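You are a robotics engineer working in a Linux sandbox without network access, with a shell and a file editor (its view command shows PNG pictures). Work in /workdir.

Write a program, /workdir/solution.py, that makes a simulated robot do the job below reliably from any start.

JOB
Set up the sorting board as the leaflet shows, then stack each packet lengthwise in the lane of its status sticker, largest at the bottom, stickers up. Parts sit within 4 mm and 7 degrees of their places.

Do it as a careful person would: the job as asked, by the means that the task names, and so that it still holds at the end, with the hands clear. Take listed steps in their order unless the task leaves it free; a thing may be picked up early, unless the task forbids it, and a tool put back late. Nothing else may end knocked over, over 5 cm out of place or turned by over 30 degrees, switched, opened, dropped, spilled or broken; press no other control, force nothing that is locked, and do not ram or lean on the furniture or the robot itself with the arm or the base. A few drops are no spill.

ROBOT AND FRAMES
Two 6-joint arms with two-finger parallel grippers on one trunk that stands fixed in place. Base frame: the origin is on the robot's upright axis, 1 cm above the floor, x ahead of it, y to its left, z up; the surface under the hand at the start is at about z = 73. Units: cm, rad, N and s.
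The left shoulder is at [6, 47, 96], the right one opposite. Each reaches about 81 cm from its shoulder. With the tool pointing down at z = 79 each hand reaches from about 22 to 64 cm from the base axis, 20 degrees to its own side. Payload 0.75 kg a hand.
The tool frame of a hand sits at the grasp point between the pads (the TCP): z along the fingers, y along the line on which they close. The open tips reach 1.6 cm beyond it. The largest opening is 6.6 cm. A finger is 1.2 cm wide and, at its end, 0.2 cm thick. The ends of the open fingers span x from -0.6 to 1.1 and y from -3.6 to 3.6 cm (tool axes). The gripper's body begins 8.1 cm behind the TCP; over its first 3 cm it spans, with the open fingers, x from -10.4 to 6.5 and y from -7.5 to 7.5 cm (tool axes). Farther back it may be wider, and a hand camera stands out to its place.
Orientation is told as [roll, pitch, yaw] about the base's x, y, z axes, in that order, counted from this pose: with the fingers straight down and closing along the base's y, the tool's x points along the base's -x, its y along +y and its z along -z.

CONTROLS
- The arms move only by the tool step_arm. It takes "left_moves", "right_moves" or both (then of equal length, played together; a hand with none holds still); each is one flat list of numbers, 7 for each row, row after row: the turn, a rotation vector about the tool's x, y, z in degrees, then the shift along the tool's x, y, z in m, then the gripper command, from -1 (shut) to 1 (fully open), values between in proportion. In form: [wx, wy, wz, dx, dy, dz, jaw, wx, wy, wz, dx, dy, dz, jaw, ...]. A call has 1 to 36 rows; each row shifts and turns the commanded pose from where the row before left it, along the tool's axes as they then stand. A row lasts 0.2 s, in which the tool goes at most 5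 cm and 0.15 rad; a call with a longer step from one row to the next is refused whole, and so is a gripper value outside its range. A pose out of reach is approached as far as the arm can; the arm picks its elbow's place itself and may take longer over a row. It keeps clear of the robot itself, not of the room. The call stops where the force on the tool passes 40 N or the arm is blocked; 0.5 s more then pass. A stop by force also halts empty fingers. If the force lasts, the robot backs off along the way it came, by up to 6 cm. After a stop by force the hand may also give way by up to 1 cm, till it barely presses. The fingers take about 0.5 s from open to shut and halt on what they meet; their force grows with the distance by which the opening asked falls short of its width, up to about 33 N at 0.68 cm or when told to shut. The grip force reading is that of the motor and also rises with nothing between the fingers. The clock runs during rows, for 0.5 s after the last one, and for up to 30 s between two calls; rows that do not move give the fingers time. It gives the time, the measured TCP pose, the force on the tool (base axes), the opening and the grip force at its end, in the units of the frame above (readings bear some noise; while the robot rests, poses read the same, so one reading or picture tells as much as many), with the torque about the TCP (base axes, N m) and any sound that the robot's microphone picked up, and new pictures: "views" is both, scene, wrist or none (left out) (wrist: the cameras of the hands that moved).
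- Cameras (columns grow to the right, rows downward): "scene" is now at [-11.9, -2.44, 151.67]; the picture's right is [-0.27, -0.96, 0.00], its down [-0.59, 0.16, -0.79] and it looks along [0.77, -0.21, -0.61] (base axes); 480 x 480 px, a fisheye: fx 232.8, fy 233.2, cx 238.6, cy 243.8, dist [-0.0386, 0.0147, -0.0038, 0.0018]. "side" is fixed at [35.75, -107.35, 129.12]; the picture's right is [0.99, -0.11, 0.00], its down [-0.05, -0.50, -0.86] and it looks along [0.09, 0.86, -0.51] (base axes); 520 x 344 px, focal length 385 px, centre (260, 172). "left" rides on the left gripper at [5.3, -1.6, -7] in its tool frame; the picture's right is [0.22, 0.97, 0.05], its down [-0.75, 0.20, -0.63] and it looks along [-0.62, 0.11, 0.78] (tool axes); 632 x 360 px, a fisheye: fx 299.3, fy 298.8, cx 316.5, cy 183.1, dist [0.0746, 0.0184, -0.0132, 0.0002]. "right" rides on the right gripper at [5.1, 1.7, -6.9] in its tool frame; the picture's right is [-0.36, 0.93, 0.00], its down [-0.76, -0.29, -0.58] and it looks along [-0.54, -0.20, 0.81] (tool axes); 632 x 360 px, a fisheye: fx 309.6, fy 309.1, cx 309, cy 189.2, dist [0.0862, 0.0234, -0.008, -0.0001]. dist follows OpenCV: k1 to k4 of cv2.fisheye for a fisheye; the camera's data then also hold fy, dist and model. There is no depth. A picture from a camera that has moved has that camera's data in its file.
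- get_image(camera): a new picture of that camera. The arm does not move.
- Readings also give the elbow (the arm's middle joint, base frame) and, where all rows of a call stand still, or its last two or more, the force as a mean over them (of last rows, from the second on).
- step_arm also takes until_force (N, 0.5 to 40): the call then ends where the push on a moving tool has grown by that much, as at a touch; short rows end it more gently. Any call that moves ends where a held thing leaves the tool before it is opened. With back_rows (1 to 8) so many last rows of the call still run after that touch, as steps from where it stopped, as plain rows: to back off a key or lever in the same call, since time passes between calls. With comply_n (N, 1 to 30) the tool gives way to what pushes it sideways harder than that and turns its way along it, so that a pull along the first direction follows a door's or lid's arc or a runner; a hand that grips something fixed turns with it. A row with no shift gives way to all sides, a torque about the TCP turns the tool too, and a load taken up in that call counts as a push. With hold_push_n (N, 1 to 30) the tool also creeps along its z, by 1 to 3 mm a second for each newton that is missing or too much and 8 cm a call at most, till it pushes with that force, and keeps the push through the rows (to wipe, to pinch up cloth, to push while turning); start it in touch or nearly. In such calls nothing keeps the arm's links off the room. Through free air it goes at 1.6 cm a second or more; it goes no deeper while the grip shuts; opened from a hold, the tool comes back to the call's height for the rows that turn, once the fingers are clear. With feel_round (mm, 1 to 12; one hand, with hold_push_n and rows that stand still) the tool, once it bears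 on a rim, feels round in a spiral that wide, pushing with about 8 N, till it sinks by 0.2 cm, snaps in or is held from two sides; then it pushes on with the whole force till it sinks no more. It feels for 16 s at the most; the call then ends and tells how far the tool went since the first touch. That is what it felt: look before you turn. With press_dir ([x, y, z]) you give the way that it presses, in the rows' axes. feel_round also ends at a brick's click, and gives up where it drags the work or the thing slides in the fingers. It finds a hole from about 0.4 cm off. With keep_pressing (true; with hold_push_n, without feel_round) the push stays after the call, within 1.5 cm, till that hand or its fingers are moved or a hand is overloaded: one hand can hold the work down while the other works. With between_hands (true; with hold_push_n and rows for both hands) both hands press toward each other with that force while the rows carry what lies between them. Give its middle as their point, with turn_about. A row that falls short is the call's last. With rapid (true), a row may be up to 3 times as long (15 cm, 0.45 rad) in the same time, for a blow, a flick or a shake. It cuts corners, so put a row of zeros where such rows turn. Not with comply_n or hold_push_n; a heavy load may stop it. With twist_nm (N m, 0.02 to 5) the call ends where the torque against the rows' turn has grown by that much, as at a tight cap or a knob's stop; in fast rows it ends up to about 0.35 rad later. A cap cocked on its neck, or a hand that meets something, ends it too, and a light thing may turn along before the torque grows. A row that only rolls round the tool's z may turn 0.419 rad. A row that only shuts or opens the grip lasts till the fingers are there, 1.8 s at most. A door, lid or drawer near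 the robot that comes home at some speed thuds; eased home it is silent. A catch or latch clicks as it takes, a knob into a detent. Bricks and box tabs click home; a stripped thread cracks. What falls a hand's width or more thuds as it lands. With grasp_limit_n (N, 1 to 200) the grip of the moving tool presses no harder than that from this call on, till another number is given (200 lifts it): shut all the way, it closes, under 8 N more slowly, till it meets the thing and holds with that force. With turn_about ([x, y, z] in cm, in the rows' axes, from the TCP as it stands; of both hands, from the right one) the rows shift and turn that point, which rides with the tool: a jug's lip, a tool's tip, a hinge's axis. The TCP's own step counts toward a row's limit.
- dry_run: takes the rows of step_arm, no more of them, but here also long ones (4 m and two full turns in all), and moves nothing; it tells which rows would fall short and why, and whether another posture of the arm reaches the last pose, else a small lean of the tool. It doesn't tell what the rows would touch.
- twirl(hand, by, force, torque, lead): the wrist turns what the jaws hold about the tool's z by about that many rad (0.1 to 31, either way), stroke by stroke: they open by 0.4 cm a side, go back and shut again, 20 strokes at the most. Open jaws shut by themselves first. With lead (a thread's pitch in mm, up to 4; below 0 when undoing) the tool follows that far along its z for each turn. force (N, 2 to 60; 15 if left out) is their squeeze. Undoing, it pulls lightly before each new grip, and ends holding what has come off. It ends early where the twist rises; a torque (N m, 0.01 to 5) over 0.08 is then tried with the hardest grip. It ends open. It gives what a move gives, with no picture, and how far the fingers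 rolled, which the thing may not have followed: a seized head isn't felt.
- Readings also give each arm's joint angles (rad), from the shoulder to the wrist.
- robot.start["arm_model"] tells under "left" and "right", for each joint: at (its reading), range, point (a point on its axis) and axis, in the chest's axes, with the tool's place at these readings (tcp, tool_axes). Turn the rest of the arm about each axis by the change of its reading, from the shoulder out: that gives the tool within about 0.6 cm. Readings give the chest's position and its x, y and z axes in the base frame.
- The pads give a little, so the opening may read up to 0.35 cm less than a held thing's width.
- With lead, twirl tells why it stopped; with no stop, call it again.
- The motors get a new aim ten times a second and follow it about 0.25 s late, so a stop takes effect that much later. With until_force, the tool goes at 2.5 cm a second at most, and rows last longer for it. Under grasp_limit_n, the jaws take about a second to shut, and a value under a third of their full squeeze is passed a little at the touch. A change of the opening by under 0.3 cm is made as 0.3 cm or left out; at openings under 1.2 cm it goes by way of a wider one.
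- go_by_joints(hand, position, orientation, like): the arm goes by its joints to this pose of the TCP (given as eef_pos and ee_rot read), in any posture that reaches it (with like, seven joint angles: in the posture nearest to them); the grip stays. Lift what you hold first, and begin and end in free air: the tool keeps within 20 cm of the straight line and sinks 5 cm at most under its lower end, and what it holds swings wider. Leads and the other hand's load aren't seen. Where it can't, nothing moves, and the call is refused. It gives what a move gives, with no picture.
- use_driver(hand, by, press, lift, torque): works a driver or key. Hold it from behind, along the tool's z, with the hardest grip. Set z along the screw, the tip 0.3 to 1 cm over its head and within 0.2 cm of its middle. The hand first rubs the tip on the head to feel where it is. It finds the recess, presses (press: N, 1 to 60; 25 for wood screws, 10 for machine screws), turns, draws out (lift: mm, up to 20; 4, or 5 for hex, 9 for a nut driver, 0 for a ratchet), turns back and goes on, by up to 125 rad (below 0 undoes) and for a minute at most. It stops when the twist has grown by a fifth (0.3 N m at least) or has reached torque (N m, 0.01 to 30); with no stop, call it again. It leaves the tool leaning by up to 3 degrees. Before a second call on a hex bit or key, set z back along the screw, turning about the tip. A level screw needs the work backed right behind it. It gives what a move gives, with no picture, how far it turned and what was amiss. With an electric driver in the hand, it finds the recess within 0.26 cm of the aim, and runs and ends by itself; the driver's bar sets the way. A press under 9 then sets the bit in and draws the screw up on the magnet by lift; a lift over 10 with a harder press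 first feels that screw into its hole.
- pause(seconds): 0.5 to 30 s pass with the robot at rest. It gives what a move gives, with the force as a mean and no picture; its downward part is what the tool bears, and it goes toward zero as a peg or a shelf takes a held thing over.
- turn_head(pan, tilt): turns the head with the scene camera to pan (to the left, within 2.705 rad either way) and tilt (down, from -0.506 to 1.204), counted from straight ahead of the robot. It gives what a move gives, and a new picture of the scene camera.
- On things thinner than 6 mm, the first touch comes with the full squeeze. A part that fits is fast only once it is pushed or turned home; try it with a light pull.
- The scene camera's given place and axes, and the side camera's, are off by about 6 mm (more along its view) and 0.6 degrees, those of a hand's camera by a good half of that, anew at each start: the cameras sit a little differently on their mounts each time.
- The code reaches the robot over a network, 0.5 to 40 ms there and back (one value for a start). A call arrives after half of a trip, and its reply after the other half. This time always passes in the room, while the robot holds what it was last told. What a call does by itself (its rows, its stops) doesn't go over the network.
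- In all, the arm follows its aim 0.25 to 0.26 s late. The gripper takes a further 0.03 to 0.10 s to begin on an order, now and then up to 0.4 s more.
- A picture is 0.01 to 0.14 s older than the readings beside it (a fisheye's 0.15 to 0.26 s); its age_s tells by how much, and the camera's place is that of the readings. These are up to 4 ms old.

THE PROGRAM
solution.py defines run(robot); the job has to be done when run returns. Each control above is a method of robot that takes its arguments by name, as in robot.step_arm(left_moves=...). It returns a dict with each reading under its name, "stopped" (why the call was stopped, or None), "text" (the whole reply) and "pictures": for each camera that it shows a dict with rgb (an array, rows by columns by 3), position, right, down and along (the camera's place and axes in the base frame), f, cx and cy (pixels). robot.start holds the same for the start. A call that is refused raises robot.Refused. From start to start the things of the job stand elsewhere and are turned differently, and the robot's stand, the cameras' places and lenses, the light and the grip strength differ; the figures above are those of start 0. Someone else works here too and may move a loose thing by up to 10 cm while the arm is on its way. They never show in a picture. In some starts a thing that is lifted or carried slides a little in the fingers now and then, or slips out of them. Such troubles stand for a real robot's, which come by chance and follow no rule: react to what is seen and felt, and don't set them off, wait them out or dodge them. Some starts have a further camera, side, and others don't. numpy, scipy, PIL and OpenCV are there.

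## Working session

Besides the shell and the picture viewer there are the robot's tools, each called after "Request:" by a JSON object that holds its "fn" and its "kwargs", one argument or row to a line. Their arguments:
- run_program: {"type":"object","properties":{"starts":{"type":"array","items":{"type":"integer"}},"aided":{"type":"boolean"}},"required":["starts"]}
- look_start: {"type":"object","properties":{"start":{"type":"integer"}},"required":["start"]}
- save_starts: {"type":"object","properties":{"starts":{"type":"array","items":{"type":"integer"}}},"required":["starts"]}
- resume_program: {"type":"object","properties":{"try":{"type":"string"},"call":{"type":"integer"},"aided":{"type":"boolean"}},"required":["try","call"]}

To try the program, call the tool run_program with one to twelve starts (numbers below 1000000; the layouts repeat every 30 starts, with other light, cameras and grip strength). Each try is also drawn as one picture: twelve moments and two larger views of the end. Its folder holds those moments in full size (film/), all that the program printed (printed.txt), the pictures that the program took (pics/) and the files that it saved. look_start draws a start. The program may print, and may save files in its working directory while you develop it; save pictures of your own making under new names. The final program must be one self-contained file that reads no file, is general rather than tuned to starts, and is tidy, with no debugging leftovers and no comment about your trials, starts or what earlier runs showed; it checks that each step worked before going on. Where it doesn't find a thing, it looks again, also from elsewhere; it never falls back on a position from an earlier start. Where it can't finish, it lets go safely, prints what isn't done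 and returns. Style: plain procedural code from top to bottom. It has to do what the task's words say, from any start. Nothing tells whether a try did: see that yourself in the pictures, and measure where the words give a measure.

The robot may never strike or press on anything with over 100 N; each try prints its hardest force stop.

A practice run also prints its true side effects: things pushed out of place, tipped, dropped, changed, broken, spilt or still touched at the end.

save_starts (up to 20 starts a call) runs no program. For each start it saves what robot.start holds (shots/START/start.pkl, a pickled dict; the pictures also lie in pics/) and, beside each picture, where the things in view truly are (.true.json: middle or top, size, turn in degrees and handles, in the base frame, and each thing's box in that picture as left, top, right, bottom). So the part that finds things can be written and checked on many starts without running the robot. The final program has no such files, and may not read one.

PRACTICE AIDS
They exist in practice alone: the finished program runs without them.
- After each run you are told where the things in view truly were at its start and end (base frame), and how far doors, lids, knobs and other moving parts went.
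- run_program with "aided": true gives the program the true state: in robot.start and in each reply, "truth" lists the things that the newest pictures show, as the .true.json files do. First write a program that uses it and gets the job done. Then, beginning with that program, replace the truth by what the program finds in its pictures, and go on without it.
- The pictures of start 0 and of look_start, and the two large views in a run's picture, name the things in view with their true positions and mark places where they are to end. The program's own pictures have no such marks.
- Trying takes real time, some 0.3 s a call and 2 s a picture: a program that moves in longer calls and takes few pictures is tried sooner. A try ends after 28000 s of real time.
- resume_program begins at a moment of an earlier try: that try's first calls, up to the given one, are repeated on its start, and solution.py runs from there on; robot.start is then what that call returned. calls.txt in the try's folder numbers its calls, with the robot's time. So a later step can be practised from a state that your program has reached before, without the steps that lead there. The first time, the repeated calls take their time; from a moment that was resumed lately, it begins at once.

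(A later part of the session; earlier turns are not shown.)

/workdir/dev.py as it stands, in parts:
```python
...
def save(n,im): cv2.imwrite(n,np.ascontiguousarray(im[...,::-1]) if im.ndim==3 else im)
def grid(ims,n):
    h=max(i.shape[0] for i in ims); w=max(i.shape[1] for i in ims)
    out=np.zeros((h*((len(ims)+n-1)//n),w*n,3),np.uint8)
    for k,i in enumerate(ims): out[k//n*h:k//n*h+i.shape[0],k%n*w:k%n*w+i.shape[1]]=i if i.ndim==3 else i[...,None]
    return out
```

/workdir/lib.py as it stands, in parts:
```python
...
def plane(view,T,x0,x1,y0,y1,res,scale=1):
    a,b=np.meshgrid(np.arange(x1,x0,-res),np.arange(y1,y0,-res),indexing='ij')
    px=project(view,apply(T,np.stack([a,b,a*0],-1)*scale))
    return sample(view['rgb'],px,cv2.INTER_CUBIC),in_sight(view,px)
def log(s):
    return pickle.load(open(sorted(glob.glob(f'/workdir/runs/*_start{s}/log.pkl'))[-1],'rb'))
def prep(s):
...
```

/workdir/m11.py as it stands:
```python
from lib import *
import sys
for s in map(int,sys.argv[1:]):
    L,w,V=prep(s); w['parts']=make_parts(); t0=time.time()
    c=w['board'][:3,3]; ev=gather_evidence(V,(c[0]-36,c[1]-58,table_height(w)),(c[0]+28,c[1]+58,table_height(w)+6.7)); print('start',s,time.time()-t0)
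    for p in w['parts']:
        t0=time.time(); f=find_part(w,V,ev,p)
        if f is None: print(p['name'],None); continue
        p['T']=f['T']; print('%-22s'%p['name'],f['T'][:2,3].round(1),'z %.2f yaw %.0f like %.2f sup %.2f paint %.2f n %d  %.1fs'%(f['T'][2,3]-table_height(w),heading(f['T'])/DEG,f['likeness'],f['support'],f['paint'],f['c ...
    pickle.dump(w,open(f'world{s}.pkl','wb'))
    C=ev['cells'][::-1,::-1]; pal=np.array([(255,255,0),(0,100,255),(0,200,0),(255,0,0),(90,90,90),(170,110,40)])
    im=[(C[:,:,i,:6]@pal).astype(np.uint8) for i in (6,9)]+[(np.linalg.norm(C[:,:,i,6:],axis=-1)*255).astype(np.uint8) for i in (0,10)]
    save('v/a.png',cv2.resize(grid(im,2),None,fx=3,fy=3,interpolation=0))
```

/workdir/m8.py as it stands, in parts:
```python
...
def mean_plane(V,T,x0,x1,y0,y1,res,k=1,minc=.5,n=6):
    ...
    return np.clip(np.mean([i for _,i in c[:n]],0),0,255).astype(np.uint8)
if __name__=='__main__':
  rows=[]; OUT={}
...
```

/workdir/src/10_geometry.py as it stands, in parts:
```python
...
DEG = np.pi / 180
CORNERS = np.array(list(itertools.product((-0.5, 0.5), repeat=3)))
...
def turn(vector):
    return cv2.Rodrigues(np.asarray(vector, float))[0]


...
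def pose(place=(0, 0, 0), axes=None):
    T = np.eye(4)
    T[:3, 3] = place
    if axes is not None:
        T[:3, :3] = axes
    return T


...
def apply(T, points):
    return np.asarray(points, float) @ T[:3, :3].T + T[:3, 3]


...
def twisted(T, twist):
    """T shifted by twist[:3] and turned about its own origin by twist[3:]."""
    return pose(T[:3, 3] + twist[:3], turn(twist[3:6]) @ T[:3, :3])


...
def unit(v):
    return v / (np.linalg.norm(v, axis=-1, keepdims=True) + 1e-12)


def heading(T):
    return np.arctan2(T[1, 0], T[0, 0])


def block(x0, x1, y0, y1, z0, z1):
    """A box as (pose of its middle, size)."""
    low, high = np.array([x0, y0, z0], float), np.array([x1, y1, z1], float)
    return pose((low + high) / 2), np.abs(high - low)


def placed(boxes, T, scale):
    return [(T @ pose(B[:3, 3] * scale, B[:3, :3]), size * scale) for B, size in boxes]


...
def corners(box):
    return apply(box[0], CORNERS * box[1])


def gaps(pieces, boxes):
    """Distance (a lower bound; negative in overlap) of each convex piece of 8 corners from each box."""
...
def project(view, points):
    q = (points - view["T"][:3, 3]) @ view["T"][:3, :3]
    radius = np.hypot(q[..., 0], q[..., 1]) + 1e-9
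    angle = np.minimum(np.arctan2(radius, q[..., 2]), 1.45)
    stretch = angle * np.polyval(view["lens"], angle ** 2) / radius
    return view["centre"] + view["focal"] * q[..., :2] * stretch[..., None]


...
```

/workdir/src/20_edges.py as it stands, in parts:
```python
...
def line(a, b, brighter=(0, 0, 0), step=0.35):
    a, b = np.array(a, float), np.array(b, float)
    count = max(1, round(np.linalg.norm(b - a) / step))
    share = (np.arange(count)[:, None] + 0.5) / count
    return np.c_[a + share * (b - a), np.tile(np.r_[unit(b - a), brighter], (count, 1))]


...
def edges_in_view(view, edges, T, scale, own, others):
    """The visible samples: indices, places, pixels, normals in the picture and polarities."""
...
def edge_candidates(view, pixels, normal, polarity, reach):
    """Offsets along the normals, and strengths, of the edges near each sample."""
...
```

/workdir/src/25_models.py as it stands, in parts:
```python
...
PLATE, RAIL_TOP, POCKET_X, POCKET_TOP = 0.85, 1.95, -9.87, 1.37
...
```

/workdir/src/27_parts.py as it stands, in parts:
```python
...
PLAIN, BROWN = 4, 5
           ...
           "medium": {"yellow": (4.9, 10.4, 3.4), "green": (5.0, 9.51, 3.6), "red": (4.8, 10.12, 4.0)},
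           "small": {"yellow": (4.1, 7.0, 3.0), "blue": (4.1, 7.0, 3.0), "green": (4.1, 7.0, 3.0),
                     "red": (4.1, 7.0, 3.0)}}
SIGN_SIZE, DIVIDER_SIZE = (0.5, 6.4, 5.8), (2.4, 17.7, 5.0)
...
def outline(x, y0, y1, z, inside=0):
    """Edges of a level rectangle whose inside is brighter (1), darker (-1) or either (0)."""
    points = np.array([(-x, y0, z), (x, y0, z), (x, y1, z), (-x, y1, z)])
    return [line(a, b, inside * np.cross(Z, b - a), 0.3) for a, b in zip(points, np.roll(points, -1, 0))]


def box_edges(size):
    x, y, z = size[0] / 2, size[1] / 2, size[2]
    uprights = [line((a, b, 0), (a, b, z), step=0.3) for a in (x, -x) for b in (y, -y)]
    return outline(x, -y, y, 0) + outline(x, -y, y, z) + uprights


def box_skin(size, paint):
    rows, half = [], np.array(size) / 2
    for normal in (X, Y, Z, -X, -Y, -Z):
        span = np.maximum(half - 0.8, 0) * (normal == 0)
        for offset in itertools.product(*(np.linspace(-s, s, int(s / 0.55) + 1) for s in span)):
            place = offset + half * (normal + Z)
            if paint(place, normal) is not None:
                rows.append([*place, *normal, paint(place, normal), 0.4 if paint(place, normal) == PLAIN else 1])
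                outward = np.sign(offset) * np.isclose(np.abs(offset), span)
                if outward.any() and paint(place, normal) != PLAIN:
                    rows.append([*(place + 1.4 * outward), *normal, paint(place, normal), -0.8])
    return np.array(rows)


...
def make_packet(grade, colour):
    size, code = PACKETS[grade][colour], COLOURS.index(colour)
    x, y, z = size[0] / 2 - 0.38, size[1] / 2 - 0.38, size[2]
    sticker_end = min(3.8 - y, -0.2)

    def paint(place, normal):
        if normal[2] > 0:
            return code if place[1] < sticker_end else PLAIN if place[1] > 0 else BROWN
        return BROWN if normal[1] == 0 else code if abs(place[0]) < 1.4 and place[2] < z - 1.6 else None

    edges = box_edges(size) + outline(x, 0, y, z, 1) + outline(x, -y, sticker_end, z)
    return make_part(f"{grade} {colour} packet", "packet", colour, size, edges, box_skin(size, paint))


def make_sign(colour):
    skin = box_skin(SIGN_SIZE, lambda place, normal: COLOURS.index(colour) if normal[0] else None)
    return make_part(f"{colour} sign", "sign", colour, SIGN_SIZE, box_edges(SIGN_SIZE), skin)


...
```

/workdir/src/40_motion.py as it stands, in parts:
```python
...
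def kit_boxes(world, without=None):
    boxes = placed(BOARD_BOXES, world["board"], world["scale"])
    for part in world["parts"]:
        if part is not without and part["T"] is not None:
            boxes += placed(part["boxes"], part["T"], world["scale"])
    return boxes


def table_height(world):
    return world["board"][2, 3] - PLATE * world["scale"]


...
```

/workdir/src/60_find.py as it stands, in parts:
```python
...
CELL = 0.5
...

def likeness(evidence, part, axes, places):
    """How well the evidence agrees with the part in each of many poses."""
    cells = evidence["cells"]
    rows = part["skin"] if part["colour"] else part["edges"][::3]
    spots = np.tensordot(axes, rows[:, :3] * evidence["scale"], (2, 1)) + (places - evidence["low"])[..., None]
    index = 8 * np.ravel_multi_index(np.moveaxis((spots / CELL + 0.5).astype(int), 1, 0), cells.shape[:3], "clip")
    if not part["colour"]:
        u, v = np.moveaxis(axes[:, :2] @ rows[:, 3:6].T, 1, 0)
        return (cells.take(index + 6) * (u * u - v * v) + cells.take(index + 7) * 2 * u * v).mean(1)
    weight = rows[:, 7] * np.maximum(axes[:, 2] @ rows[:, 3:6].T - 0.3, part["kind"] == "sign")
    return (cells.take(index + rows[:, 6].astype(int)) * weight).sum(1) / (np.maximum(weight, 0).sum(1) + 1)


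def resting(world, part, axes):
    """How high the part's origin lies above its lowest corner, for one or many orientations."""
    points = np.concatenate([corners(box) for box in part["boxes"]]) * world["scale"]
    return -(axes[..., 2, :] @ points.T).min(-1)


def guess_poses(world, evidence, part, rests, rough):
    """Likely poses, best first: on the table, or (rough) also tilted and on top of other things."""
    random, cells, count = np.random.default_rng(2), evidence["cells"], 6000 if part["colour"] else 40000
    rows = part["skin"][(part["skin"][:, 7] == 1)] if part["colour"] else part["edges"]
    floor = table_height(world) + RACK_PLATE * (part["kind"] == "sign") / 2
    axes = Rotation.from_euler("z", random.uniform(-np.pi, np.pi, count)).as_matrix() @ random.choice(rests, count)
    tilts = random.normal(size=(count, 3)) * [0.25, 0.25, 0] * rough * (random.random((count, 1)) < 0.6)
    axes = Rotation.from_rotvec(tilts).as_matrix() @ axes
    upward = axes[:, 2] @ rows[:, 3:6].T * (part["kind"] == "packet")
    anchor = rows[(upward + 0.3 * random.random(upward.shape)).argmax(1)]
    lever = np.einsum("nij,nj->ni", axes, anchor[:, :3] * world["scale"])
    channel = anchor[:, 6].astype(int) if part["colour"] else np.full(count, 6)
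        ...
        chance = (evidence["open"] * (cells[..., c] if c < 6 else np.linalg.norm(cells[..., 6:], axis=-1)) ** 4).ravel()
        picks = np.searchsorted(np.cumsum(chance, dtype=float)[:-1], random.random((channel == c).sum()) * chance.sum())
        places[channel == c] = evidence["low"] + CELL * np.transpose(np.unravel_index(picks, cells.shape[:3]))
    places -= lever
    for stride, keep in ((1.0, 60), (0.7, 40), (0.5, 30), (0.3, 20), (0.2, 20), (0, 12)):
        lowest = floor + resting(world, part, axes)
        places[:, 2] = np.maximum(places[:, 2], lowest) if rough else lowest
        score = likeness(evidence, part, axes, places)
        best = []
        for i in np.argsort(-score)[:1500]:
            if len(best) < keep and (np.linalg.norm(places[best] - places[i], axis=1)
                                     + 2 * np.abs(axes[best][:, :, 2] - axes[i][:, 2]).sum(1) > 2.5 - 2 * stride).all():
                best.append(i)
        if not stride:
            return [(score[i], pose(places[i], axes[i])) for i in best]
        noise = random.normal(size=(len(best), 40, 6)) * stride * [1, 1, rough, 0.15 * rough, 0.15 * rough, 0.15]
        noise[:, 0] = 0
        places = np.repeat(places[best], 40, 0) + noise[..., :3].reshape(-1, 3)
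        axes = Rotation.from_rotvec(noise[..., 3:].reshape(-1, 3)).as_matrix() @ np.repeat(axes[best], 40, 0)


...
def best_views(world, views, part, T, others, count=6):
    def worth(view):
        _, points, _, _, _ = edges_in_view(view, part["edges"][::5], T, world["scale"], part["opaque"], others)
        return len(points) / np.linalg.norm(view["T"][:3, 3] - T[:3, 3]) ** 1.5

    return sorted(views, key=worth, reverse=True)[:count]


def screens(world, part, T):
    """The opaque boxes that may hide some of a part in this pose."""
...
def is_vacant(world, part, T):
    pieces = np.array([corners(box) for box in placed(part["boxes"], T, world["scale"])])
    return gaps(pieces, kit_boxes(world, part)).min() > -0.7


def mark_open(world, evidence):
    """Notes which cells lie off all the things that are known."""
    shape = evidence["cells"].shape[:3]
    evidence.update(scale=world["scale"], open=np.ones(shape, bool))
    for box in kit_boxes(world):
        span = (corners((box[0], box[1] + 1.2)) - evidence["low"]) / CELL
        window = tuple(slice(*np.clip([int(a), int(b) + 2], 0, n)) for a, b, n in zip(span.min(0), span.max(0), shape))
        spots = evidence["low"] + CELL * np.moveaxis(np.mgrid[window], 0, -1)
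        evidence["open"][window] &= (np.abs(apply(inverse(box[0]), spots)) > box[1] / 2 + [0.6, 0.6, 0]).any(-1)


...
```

View /workdir/v/a.png

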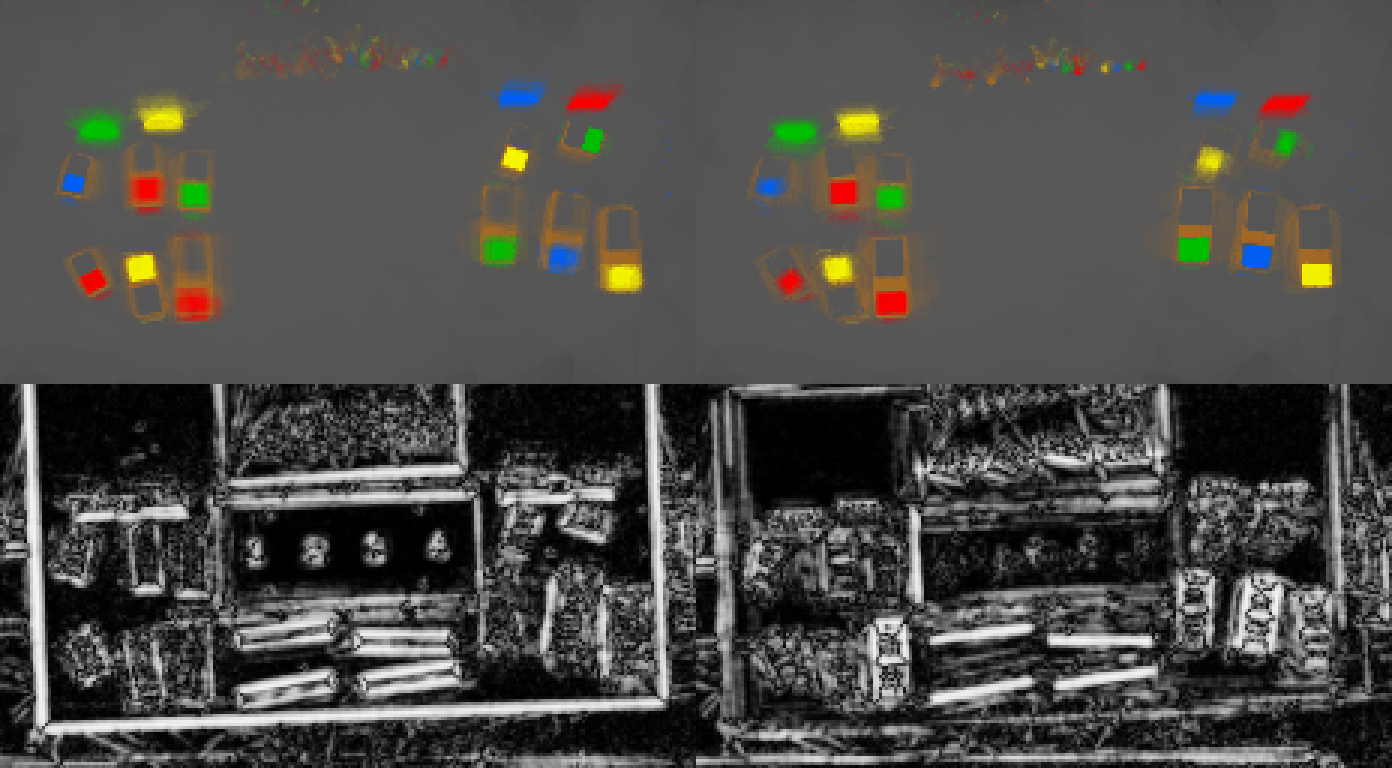

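```bash
cd /workdir && python3 - <<'E'
p='/workdir/src/60_find.py'; s=open(p).read()
a=s.index('def likeness'); b=s.index('def resting')
s=s[:a]+'''def likeness(evidence, part, axes, places):
    """How well the evidence agrees with the part in each of many poses."""
    cells, edges, skin = evidence["cells"], part["edges"][::len(part["edges"]) // 70], part["skin"]

    def cells_of(rows):
        spots = np.tensordot(axes, rows[:, :3] * evidence["scale"], (2, 1)) + (places - evidence["low"])[..., None]
        return 8 * np.ravel_multi_index(np.moveaxis((spots / CELL + 0.5).astype(int), 1, 0), cells.shape[:3], "clip")

    index, (u, v) = cells_of(edges), np.moveaxis(np.tensordot(axes[:, :2], edges[:, 3:6], (2, 1)), 1, 0)
    score = (cells.take(index + 6) * (u * u - v * v) + cells.take(index + 7) * 2 * u * v).mean(1)
    if not part["colour"]:
        return score
    upward = np.maximum(axes[:, 2] @ skin[:, 3:6].T, part["kind"] == "sign")
    weight = skin[:, 7] * np.maximum(upward + 0.4 * (skin[:, 7] > 0), 0)
    agreement = (cells.take(cells_of(skin) + skin[:, 6].astype(int)) * weight).sum(1)
    return 0.6 * score + agreement / np.maximum(weight, 0).sum(1)


'''+s[b:]
s=s.replace('''            if len(best) < keep and (np.linalg.norm(places[best] - places[i], axis=1)
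                                     + 2 * np.abs(axes[best][:, :, 2] - axes[i][:, 2]).sum(1) > 2.5 - 2 * stride).all():
                best.append(i)''','XX')
a=s.index('        best = []\n'); b=s.index('        if not stride')
s=s[:a]+'''        best, left = [], np.argsort(-score)[:2000]
        while len(best) < keep and len(left):
            best.append(left[0])
            apart = (np.linalg.norm(places[left] - places[left[0]], axis=1)
                     + np.linalg.norm(axes[left] - axes[left[0]], axis=1) @ [0, part["kind"] == "packet", 2])
            left = left[apart > 1.5]
'''+s[b:]
s=s.replace('''    pieces = np.array([corners(box) for box in placed(part["boxes"], T, world["scale"])])
    return gaps(pieces, kit_boxes(world, part)).min() > -0.7''','''    core = apply(T, (CORNERS + Z / 2) * part["size"] * world["scale"])
    return gaps(core[None], kit_boxes(world, part)).min() > -0.9''')
s=s.replace("for box in kit_boxes(world):\n        span = (corners((box[0], box[1] + 1.2))","for box in kit_boxes(world):\n        span = (corners((box[0], box[1] + 1.2))").replace("box[1] / 2 + [0.6, 0.6, 0])","box[1] / 2 + [0.6, 0.6, 0.3])")
s=s.replace("6000 if part[\"colour\"] else 40000","3000 if part[\"colour\"] else 20000")
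open(p,'w').write(s)
E
python3 m11.py 4 6 2 8 | grep -v 'large\|medium'
cat > m12.py <<'E'
from m8 import *
rows=[]
for s in (4,6,2,8):
    L,w,V=prep(s); w=pickle.load(open(f'world{s}.pkl','rb')); k=w['scale']
    for p in w['parts'][7:11]:
        rows.append(mean_plane(V,p['T']@pose(3*k*Z,turn(Z*np.pi/2)),-5,5,-3.5,3.5,.04,k,n=3))
save('v/a.png',grid(rows,8))
E
python3 m12.py
```

```text
start 4 3.1118414402008057
small yellow packet    [58.  21.2] z -0.46 yaw 67 like 0.87 sup 0.47 paint 0.82 n 1256  0.3s
small blue packet      [62.9 41.8] z 0.13 yaw -11 like 0.80 sup 0.49 paint 0.78 n 1128  0.3s
small green packet     [ 69.4 -28.2] z 0.16 yaw -41 like 0.61 sup 0.56 paint 0.53 n 1211  0.8s
small red packet None
yellow sign            [68.6 34.3] z 0.45 yaw -7 like 0.76 sup 0.61 paint 0.79 n 711  0.4s
blue sign              [ 59.5 -46.4] z 0.22 yaw 175 like 0.98 sup 0.52 paint 0.76 n 645  0.2s
green sign             [67.7 23.8] z 0.39 yaw 175 like 1.01 sup 0.62 paint 0.78 n 656  0.3s
red sign               [ 60.5 -35.9] z 0.41 yaw 175 like 0.96 sup 0.57 paint 0.84 n 690  0.2s
divider 1              [34.3  7.8] z 0.06 yaw -4 like 0.76 sup 0.69 paint 0.85 n 1248  1.6s
divider 2              [40.9  8.5] z 0.04 yaw -180 like 0.82 sup 0.68 paint 0.85 n 1190  1.6s
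divider 3              [ 36.3 -14.6] z -0.01 yaw 167 like 0.81 sup 0.62 paint 0.85 n 1055  1.5s
divider 4              [ 31.5 -14.1] z 0.08 yaw 173 like 0.74 sup 0.61 paint 0.85 n 1294  1.2s
start 6 3.0927340984344482
small yellow packet    [ 55.9 -43.8] z -0.16 yaw -107 like 0.86 sup 0.34 paint 0.84 n 1219  0.8s
small blue packet      [51.6 29.8] z 0.19 yaw -104 like 0.82 sup 0.47 paint 0.74 n 1244  0.6s
small green packet     [ 57.9 -55. ] z -0.39 yaw -16 like 0.71 sup 0.31 paint 0.73 n 1190  0.8s
small red packet       [35.2 27.7] z 0.33 yaw -62 like 0.86 sup 0.48 paint 0.82 n 1197  0.6s
yellow sign            [60.2 15.4] z 0.57 yaw 3 like 0.90 sup 0.63 paint 0.79 n 648  0.2s
blue sign              [ 64. -44.] z 0.43 yaw 0 like 0.74 sup 0.62 paint 0.76 n 692  0.4s
green sign             [58.7 26. ] z 0.59 yaw 1 like 1.10 sup 0.70 paint 1.00 n 654  0.4s
red sign               [ 63.3 -55.5] z 0.46 yaw -177 like 0.99 sup 0.53 paint 0.89 n 732  0.4s
divider 1              [ 31.6 -25.8] z 0.03 yaw 9 like 0.83 sup 0.65 paint 0.85 n 1307  1.4s
divider 2              [38.9 -5. ] z 0.00 yaw -172 like 0.79 sup 0.62 paint 0.85 n 1070  1.4s
divider 3              [ 37.7 -24.7] z 0.01 yaw -0 like 0.81 sup 0.61 paint 0.85 n 1159  1.6s
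divider 4              [29.6 -5.2] z -0.06 yaw 11 like 0.80 sup 0.57 paint 0.85 n 1175  1.1s
start 2 3.0446269512176514
small yellow packet    [52.4 -0.8] z -0.60 yaw 95 like 0.78 sup 0.44 paint 0.85 n 1285  0.4s
small blue packet      [51.2 22.1] z 0.06 yaw -58 like 0.79 sup 0.45 paint 0.75 n 1298  0.6s
small green packet     [ 42.7 -61.1] z -0.21 yaw -10 like 0.74 sup 0.34 paint 0.72 n 1184  0.3s
small red packet       [ 49.2 -53.6] z 0.21 yaw -19 like 0.82 sup 0.50 paint 0.84 n 1018  0.5s
yellow sign            [60.7 14.2] z 0.51 yaw 179 like 0.72 sup 0.61 paint 0.51 n 727  0.2s
blue sign              [ 58.2 -56. ] z 0.67 yaw -2 like 0.99 sup 0.58 paint 1.00 n 659  0.2s
green sign             [59.5  4.1] z 0.41 yaw 180 like 1.02 sup 0.53 paint 0.76 n 712  0.4s
red sign               [ 59.  -66.9] z 0.52 yaw 0 like 0.95 sup 0.55 paint 0.78 n 694  0.2s
divider 1              [ 30.5 -15.9] z -0.12 yaw -177 like 0.78 sup 0.66 paint 0.85 n 1263  1.5s
divider 2              [ 38.7 -34.3] z 0.02 yaw -179 like 0.74 sup 0.63 paint 0.85 n 1168  1.5s
divider 3              [ 28.7 -36.9] z 0.01 yaw 180 like 0.72 sup 0.56 paint 0.85 n 1455  1.6s
divider 4              [ 38.2 -15.2] z -0.01 yaw 6 like 0.75 sup 0.55 paint 0.85 n 1256  1.2s
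start 8 2.9700136184692383
small yellow packet    [59.5 24.1] z -0.41 yaw -68 like 0.88 sup 0.42 paint 0.76 n 1240  0.6s
small blue packet      [58.8 35.4] z -0.05 yaw -95 like 0.78 sup 0.44 paint 0.74 n 1326  0.6s
small green packet     [ 67.6 -49.1] z -0.40 yaw 114 like 0.79 sup 0.34 paint 0.73 n 1253  0.3s
small red packet       [ 67.2 -40.5] z 0.19 yaw -77 like 0.83 sup 0.45 paint 0.81 n 1181  0.6s
yellow sign            [ 74.  -39.4] z 0.43 yaw -177 like 1.09 sup 0.67 paint 1.00 n 671  0.2s
blue sign              [69.3 20.7] z 0.57 yaw -176 like 0.99 sup 0.61 paint 0.80 n 643  0.4s
green sign             [66.8 31.7] z 0.45 yaw -172 like 1.00 sup 0.53 paint 0.84 n 673  0.2s
red sign               [ 75.4 -50. ] z 0.40 yaw -173 like 1.07 sup 0.57 paint 1.00 n 642  0.2s
divider 1              [37.4 -3.3] z 0.01 yaw 13 like 0.76 sup 0.68 paint 0.85 n 1186  1.5s
divider 2              [45.  -2.9] z 0.12 yaw -0 like 0.76 sup 0.60 paint 0.85 n 1133  1.5s
divider 3              [ 50.1 -21.8] z 0.09 yaw -3 like 0.75 sup 0.58 paint 0.85 n 1340  1.6s
divider 4              [ 42.7 -22. ] z 0.07 yaw -2 like 0.70 sup 0.52 paint 0.85 n 1307  0.5sTraceback (most recent call last):
  File "/workdir/m12.py", line 6, in <module>
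    rows.append(mean_plane(V,p['T']@pose(3*k*Z,turn(Z*np.pi/2)),-5,5,-3.5,3.5,.04,k,n=3))
                             ~~~~~~^~~~~~~~~~~~~~~~~~~~~~~~~~~~
ValueError: matmul: Input operand 0 does not have enough dimensions (has 0, gufunc core with signature (n?,k),(k,m?)->(n?,m?) requires 1)
```

View /workdir/v/a.png

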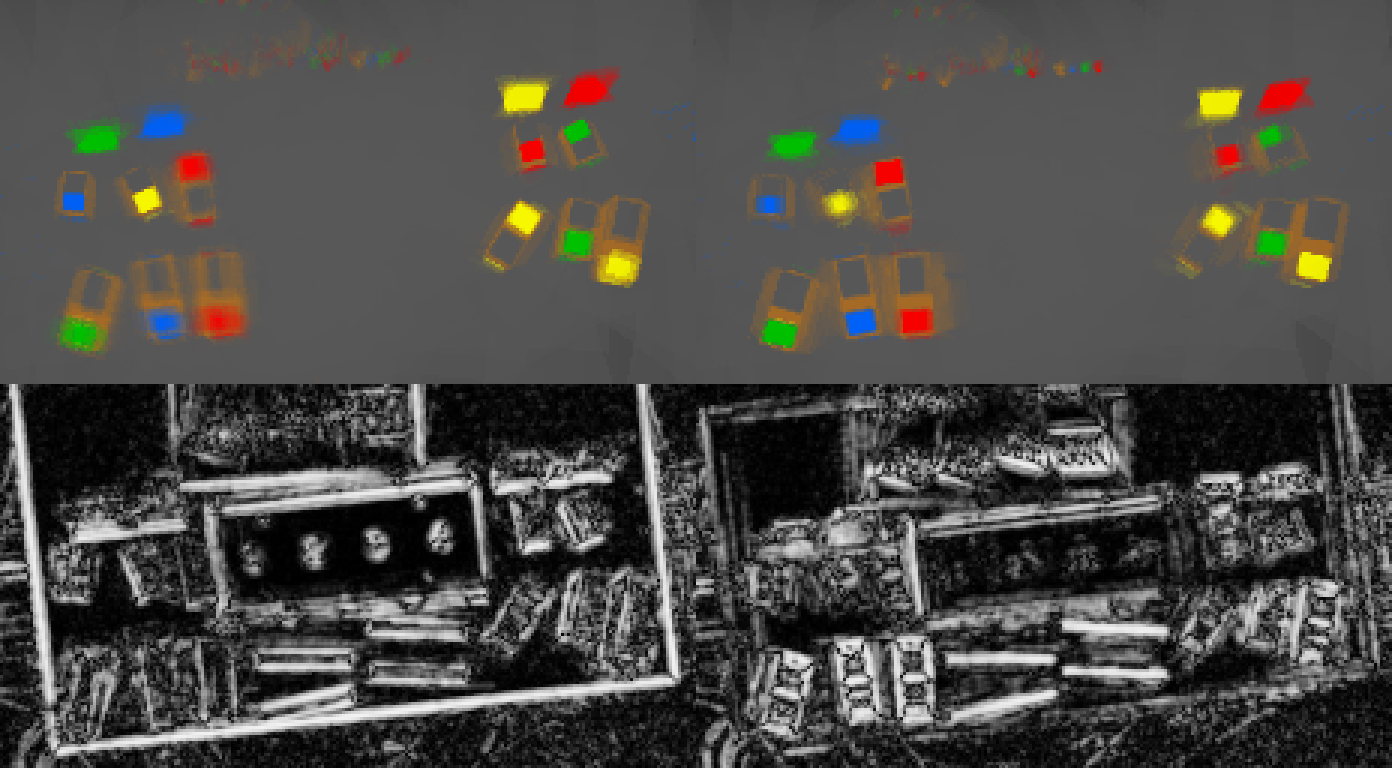

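```bash
cd /workdir && cat > m12.py <<'E'
from m8 import *
def rect(x0,x1,y0,y1,z,ins,sk=0):
    P=np.array([(x0,y0,z),(x1,y0,z),(x1,y1,z),(x0,y1,z)]); c=P.mean(0); P=(P-c)@turn(Z*sk).T+c
    return [line(a,b,ins*np.cross(Z,b-a),np.linalg.norm(b-a)/16) for a,b in zip(P,np.roll(P,-1,0))]
def model(p):
    w,l,h,lx,l0,l1,sx,s0,s1,k1,k2,o1,o2=p
    return np.concatenate(rect(-w/2,w/2,-l/2,l/2,0,0)+rect(-w/2,w/2,-l/2,l/2,h,0)+[line((a*w/2,b*l/2,0),(a*w/2,b*l/2,h),step=h/10) for a in (1,-1) for b in (1,-1)]+rect(o1-lx,o1+lx,l0,l1,h,1,k1)+rect(o2-sx,o2+sx,s0,s1,h,0,k2))
def joint(model,p0,sig,items,own):
    n=len(p0); x=np.r_[p0,np.zeros(4*len(items))]; x0=x.copy()
    TT=lambda x,i: twisted(items[i][1],np.r_[x[n+4*i:n+4*i+3],0,0,x[n+4*i+3]])
    for wd in (3,2,1.5,1.2,1,1):
        obs=[]
        for i,(V,T,k,oth) in enumerate(items):
            for v in V:
                idx,P,px,nr,pol=edges_in_view(v,model(x[:n]),TT(x,i),k,own(x),oth)
                if not len(idx): continue
                off,pw=edge_candidates(v,px,nr,pol,6); w=pw**2/(pw**2+.06**2)*np.exp(-.5*(off/wd)**2); pk=w.argmax(1); r=np.arange(len(pk))
                obs.append((i,k,v,idx,px+nr*off[r,pk,None],nr,w[r,pk]))
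        def res(x):
            M=model(x[:n]); return np.r_[np.concatenate([((project(v,apply(TT(x,i),M[idx,:3]*k))-px)*nr).sum(1)*w**.5 for i,k,v,idx,px,nr,w in obs]),(x-x0)/np.r_[sig,[1,1,.01,.2]*len(items)]]
        x=least_squares(res,x,max_nfev=5).x
    return x[:n],np.mean(np.concatenate([o[-1] for o in obs])),[TT(x,i) for i in range(len(items))]
if __name__=='__main__':
  D={s:(prep(s)[2],pickle.load(open(f'world{s}.pkl','rb'))) for s in (4,6,2,8)}; rows=[]
  for j in range(11):
    items=[]
    for s,(V,w) in D.items():
        p=w['parts'][j]
        if s==4 and j>8: continue
        T=pose((*p['T'][:2,3],table_height(w)+.03),turn(Z*heading(p['T']))); o=screens(w,p,T); items.append((best_views(w,V,p,T,o,7),T,w['scale'],o))
    a,b,c=p['size']+{7:[0,0,-.4],9:[.3,.6,-.2],10:[0,.2,.2]}.get(j,0)
    x,sup,Ts=joint(model,[a,b,c,a/2-.38,0,b/2-.38,a/2-.38,.38-b/2,min(4.18-b/2,-.2),0,0,0,0],[.5]*9+[.05,.05,.1,.1],items,lambda x:[block(-x[0]/2,x[0]/2,-x[1]/2,x[1]/2,0,x[2])])
    print('%-22s'%p['name'],p['size'],x.round(2),round(sup,2))
    if j>6: rows+=[mean_plane(it[0],T@pose(x[2]*it[2]*Z,turn(Z*np.pi/2)),-5,5,-3.5,3.5,.04,it[2],n=3) for it,T in zip(items,Ts)]
  save('v/a.png',grid(rows,8))
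E
python3 m12.py
```

```text
large yellow packet    [ 5.52 13.4   4.2 ] [ 5.08 13.14  4.16  2.42  0.02  6.28  2.54 -6.26 -2.58  0.02 -0.03  0.01 -0.04] 0.61
large blue packet      [ 5.29 12.82  4.6 ] [ 4.99 12.59  4.55  2.3   0.14  6.08  2.33 -5.83 -2.17 -0.01  0.02 -0.03 -0.05] 0.62
large green packet     [ 5.62 12.5   4.4 ] [ 5.26 12.25  4.33  2.45  0.1   5.93  2.51 -5.69 -2.09 -0.04  0.05  0.02 -0.07] 0.57
large red packet       [ 5.39 13.11  4.8 ] [ 5.15 12.92  4.79  2.33  0.09  6.16  2.42 -6.02 -2.38 -0.01 -0.   -0.02 -0.12] 0.58
medium yellow packet   [ 4.9 10.4  3.4] [ 4.6  10.08  3.31  2.11  0.07  4.83  2.21 -4.71 -1.04  0.02 -0.02 -0.05 -0.03] 0.61
medium green packet    [5.   9.51 3.6 ] [ 4.77  9.27  3.5   2.17  0.1   4.44  2.27 -4.15 -0.58 -0.03  0.06  0.05  0.06] 0.59
medium red packet      [ 4.8  10.12  4.  ] [ 4.44  9.93  3.97  2.04  0.06  4.66  2.2  -4.66 -0.91  0.02 -0.05  0.04  0.03] 0.58
small yellow packet    [4.1 7.  3. ] [ 3.98  6.93  2.59  1.79  0.05  2.92  1.82 -3.33  0.04  0.01 -0.02  0.   -0.03] 0.57
small blue packet      [4.1 7.  3. ] [ 3.68  6.63  2.96  1.71  0.16  3.23  1.73 -2.88  0.14 -0.03  0.01  0.03 -0.05] 0.63
small green packet     [4.1 7.  3. ] [ 3.92  6.42  2.64  1.88  0.01  3.05  1.97 -3.18  0.   -0.02 -0.    0.01 -0.03] 0.58
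small red packet       [4.1 7.  3. ] [ 3.82  6.91  3.13  1.78  0.14  3.42  1.92 -3.21  0.12 -0.01 -0.02  0.04  0.02] 0.61
```

View /workdir/v/a.png

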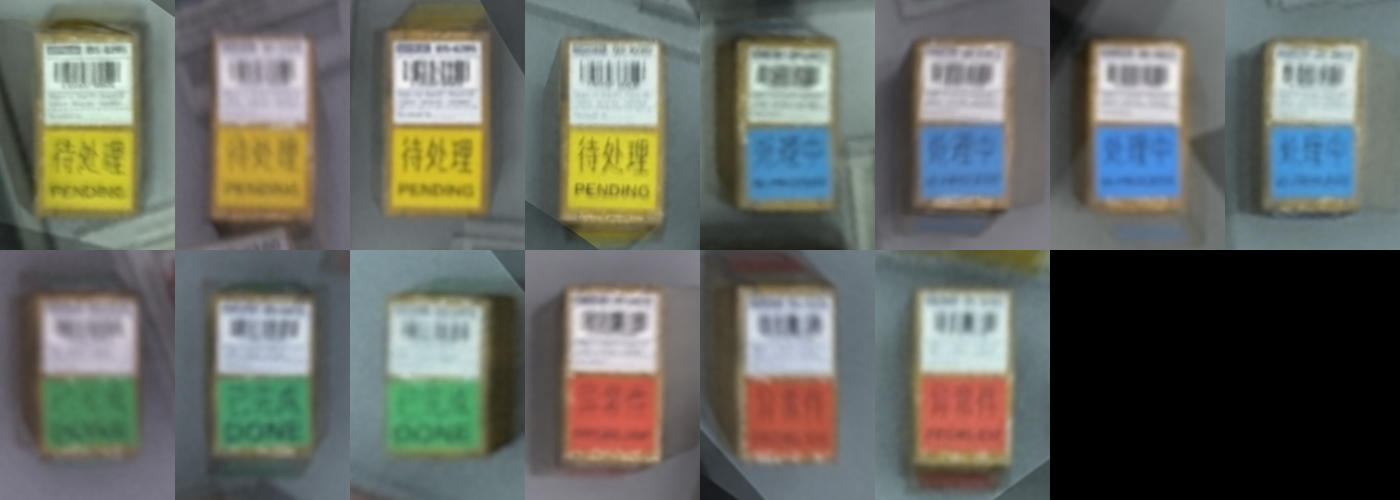

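```bash
cd /workdir && python3 - <<'E'
p='/workdir/src/27_parts.py'; s=open(p).read()
s=s.replace('''{"yellow": (4.1, 7.0, 3.0), "blue": (4.1, 7.0, 3.0), "green": (4.1, 7.0, 3.0),
                     "red": (4.1, 7.0, 3.0)}''','''{"yellow": (4.25, 7.4, 2.6), "blue": (4.1, 7.0, 3.0), "green": (4.4, 6.8, 2.75),
                     "red": (4.2, 7.2, 3.2)}''')
s=s.replace("x, y, z = size[0] / 2 - 0.38, size[1] / 2 - 0.38, size[2]\n    sticker_end = min(3.8 - y, -0.2)","x, y, z = size[0] / 2 - 0.33, size[1] / 2 - 0.38, size[2]\n    sticker_end = min(3.8 - y, -0.05)")
s=s.replace('''def box_edges(size):
    x, y, z = size[0] / 2, size[1] / 2, size[2]''','''def box_edges(size, rounding):
    x, y, z = np.array(size) * [0.5, 0.5, 1] - rounding''')
s=s.replace("box_edges(size) + outline(x, 0, y, z, 1) + outline(x, -y, sticker_end, z)","box_edges(size, 0.06) + outline(x, 0.05, y, z, 1) + outline(x + 0.05, -y, sticker_end, z)").replace("box_edges(SIGN_SIZE)","box_edges(SIGN_SIZE, 0.01)")
s=s.replace("0.4 if paint(place, normal) == PLAIN else 1])","1 if paint(place, normal) < PLAIN else 0.4])").replace("paint(place, normal), -0.8])","paint(place, normal), -0.8 * rows[-1][-1]])")
open(p,'w').write(s)
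p='/workdir/src/60_find.py'; s=open(p).read()
s=s.replace('''    rows = part["skin"][(part["skin"][:, 7] == 1)] if part["colour"] else part["edges"]''','''    skin = part["skin"]
    rows = skin[(skin[:, 7] > 0) & (skin[:, 6] != PLAIN)] if part["colour"] else part["edges"]''')
open(p,'w').write(s)
E
python3 m11.py 4 6 2 8 | grep 'small'
cat > m13.py <<'E'
from m8 import *
ims=[]
for s in (4,6,2,8):
    L,w,V=prep(s); V=V+L['leaf']; k=w['scale']; B=w['board']@pose((0,0,-PLATE*k))
    def frame(x,lean,yaw=0): return B@pose((x,0,8),turn(Z*yaw*DEG)@turn(Y*(lean-90)*DEG))
    def sharp(p):
        F=frame(*p); A=[plane(v,F,-5,14,-15,15,.25) for v in V if unit(v['T'][:3,3]-F[:3,3])@F[:3,2]>.4]
        acc=0;n=0
        for im,ok in A:
            g=np.log(im.mean(2)+10); d=(g-cv2.GaussianBlur(g,(0,0),2))*cv2.erode(ok.astype(np.uint8),np.ones((9,9))); acc=acc+d; n=n+d*d
        return -(acc**2).sum()/n.sum()
    best=min(((x,l,0) for x in np.arange(11,22,.7) for l in (20,27,34,41)),key=sharp)
    from scipy.optimize import minimize
    r=minimize(sharp,best,method='Nelder-Mead',options=dict(initial_simplex=np.array(best)+np.r_[np.zeros((1,3)),np.diag([.5,3,2])],xatol=.05,fatol=.01)); print(s,k,r.x,r.fun)
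    F=frame(*r.x); A=[plane(v,F,-11,24,-24,24,.06) for v in L['leaf'][:1]+[L['head']]]
    ims+=[np.clip(A[0][0],0,255).astype(np.uint8)]
save('v/a.png',grid(ims,2))
E
python3 m13.py
```

```text
small yellow packet    [58.  21.2] z 0.02 yaw 67 like 1.11 sup 0.68 paint 0.97 n 538  0.4s
small blue packet      [62.8 41.7] z 0.03 yaw -12 like 0.91 sup 0.69 paint 0.83 n 500  0.2s
small green packet     [ 52.3 -40. ] z 0.02 yaw 11 like 0.93 sup 0.66 paint 0.85 n 521  0.4s
small red packet       [ 69.4 -28.2] z -0.05 yaw -40 like 1.06 sup 0.72 paint 0.99 n 535  0.4s
small yellow packet    [ 56.  -43.9] z 0.11 yaw -108 like 1.06 sup 0.64 paint 0.98 n 526  0.5s
small blue packet      [51.6 29.8] z 0.08 yaw -105 like 0.92 sup 0.72 paint 0.84 n 494  0.5s
small green packet     [ 57.7 -54.9] z 0.16 yaw -20 like 0.92 sup 0.59 paint 0.85 n 486  0.4s
small red packet       [35.2 27.8] z -0.00 yaw -62 like 1.06 sup 0.69 paint 0.96 n 485  0.2s
small yellow packet    [52.2 -0.8] z -0.02 yaw 94 like 1.15 sup 0.78 paint 0.99 n 552  0.4s
small blue packet      [51.2 22.1] z -0.09 yaw -59 like 0.94 sup 0.73 paint 0.85 n 494  0.3s
small green packet     [ 42.7 -61.2] z 0.03 yaw -9 like 0.93 sup 0.66 paint 0.86 n 496  0.4s
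small red packet       [ 49.2 -53.5] z 0.09 yaw -18 like 1.03 sup 0.63 paint 0.89 n 489  0.4s
small yellow packet    [59.3 24. ] z 0.06 yaw -66 like 1.06 sup 0.64 paint 0.99 n 505  0.7s
small blue packet      [58.8 35.4] z -0.17 yaw -94 like 0.90 sup 0.65 paint 0.86 n 515  0.4s
small green packet     [ 67.6 -49.1] z -0.03 yaw 115 like 0.96 sup 0.53 paint 0.84 n 526  0.2s
small red packet       [ 67.3 -40.5] z 0.02 yaw -77 like 1.06 sup 0.69 paint 0.97 n 527  0.2s
4 1.037813802406256 [17.57  29.901  5.631] -14.500028610229492
6 1.0267331079374025 [16.487 29.734  1.442] -13.086963653564453
2 0.9755822022833716 [15.889 29.773  0.657] -11.818148612976074
8 1.0464276297844568 [16.357 30.001 -3.219] -15.452152252197266
```

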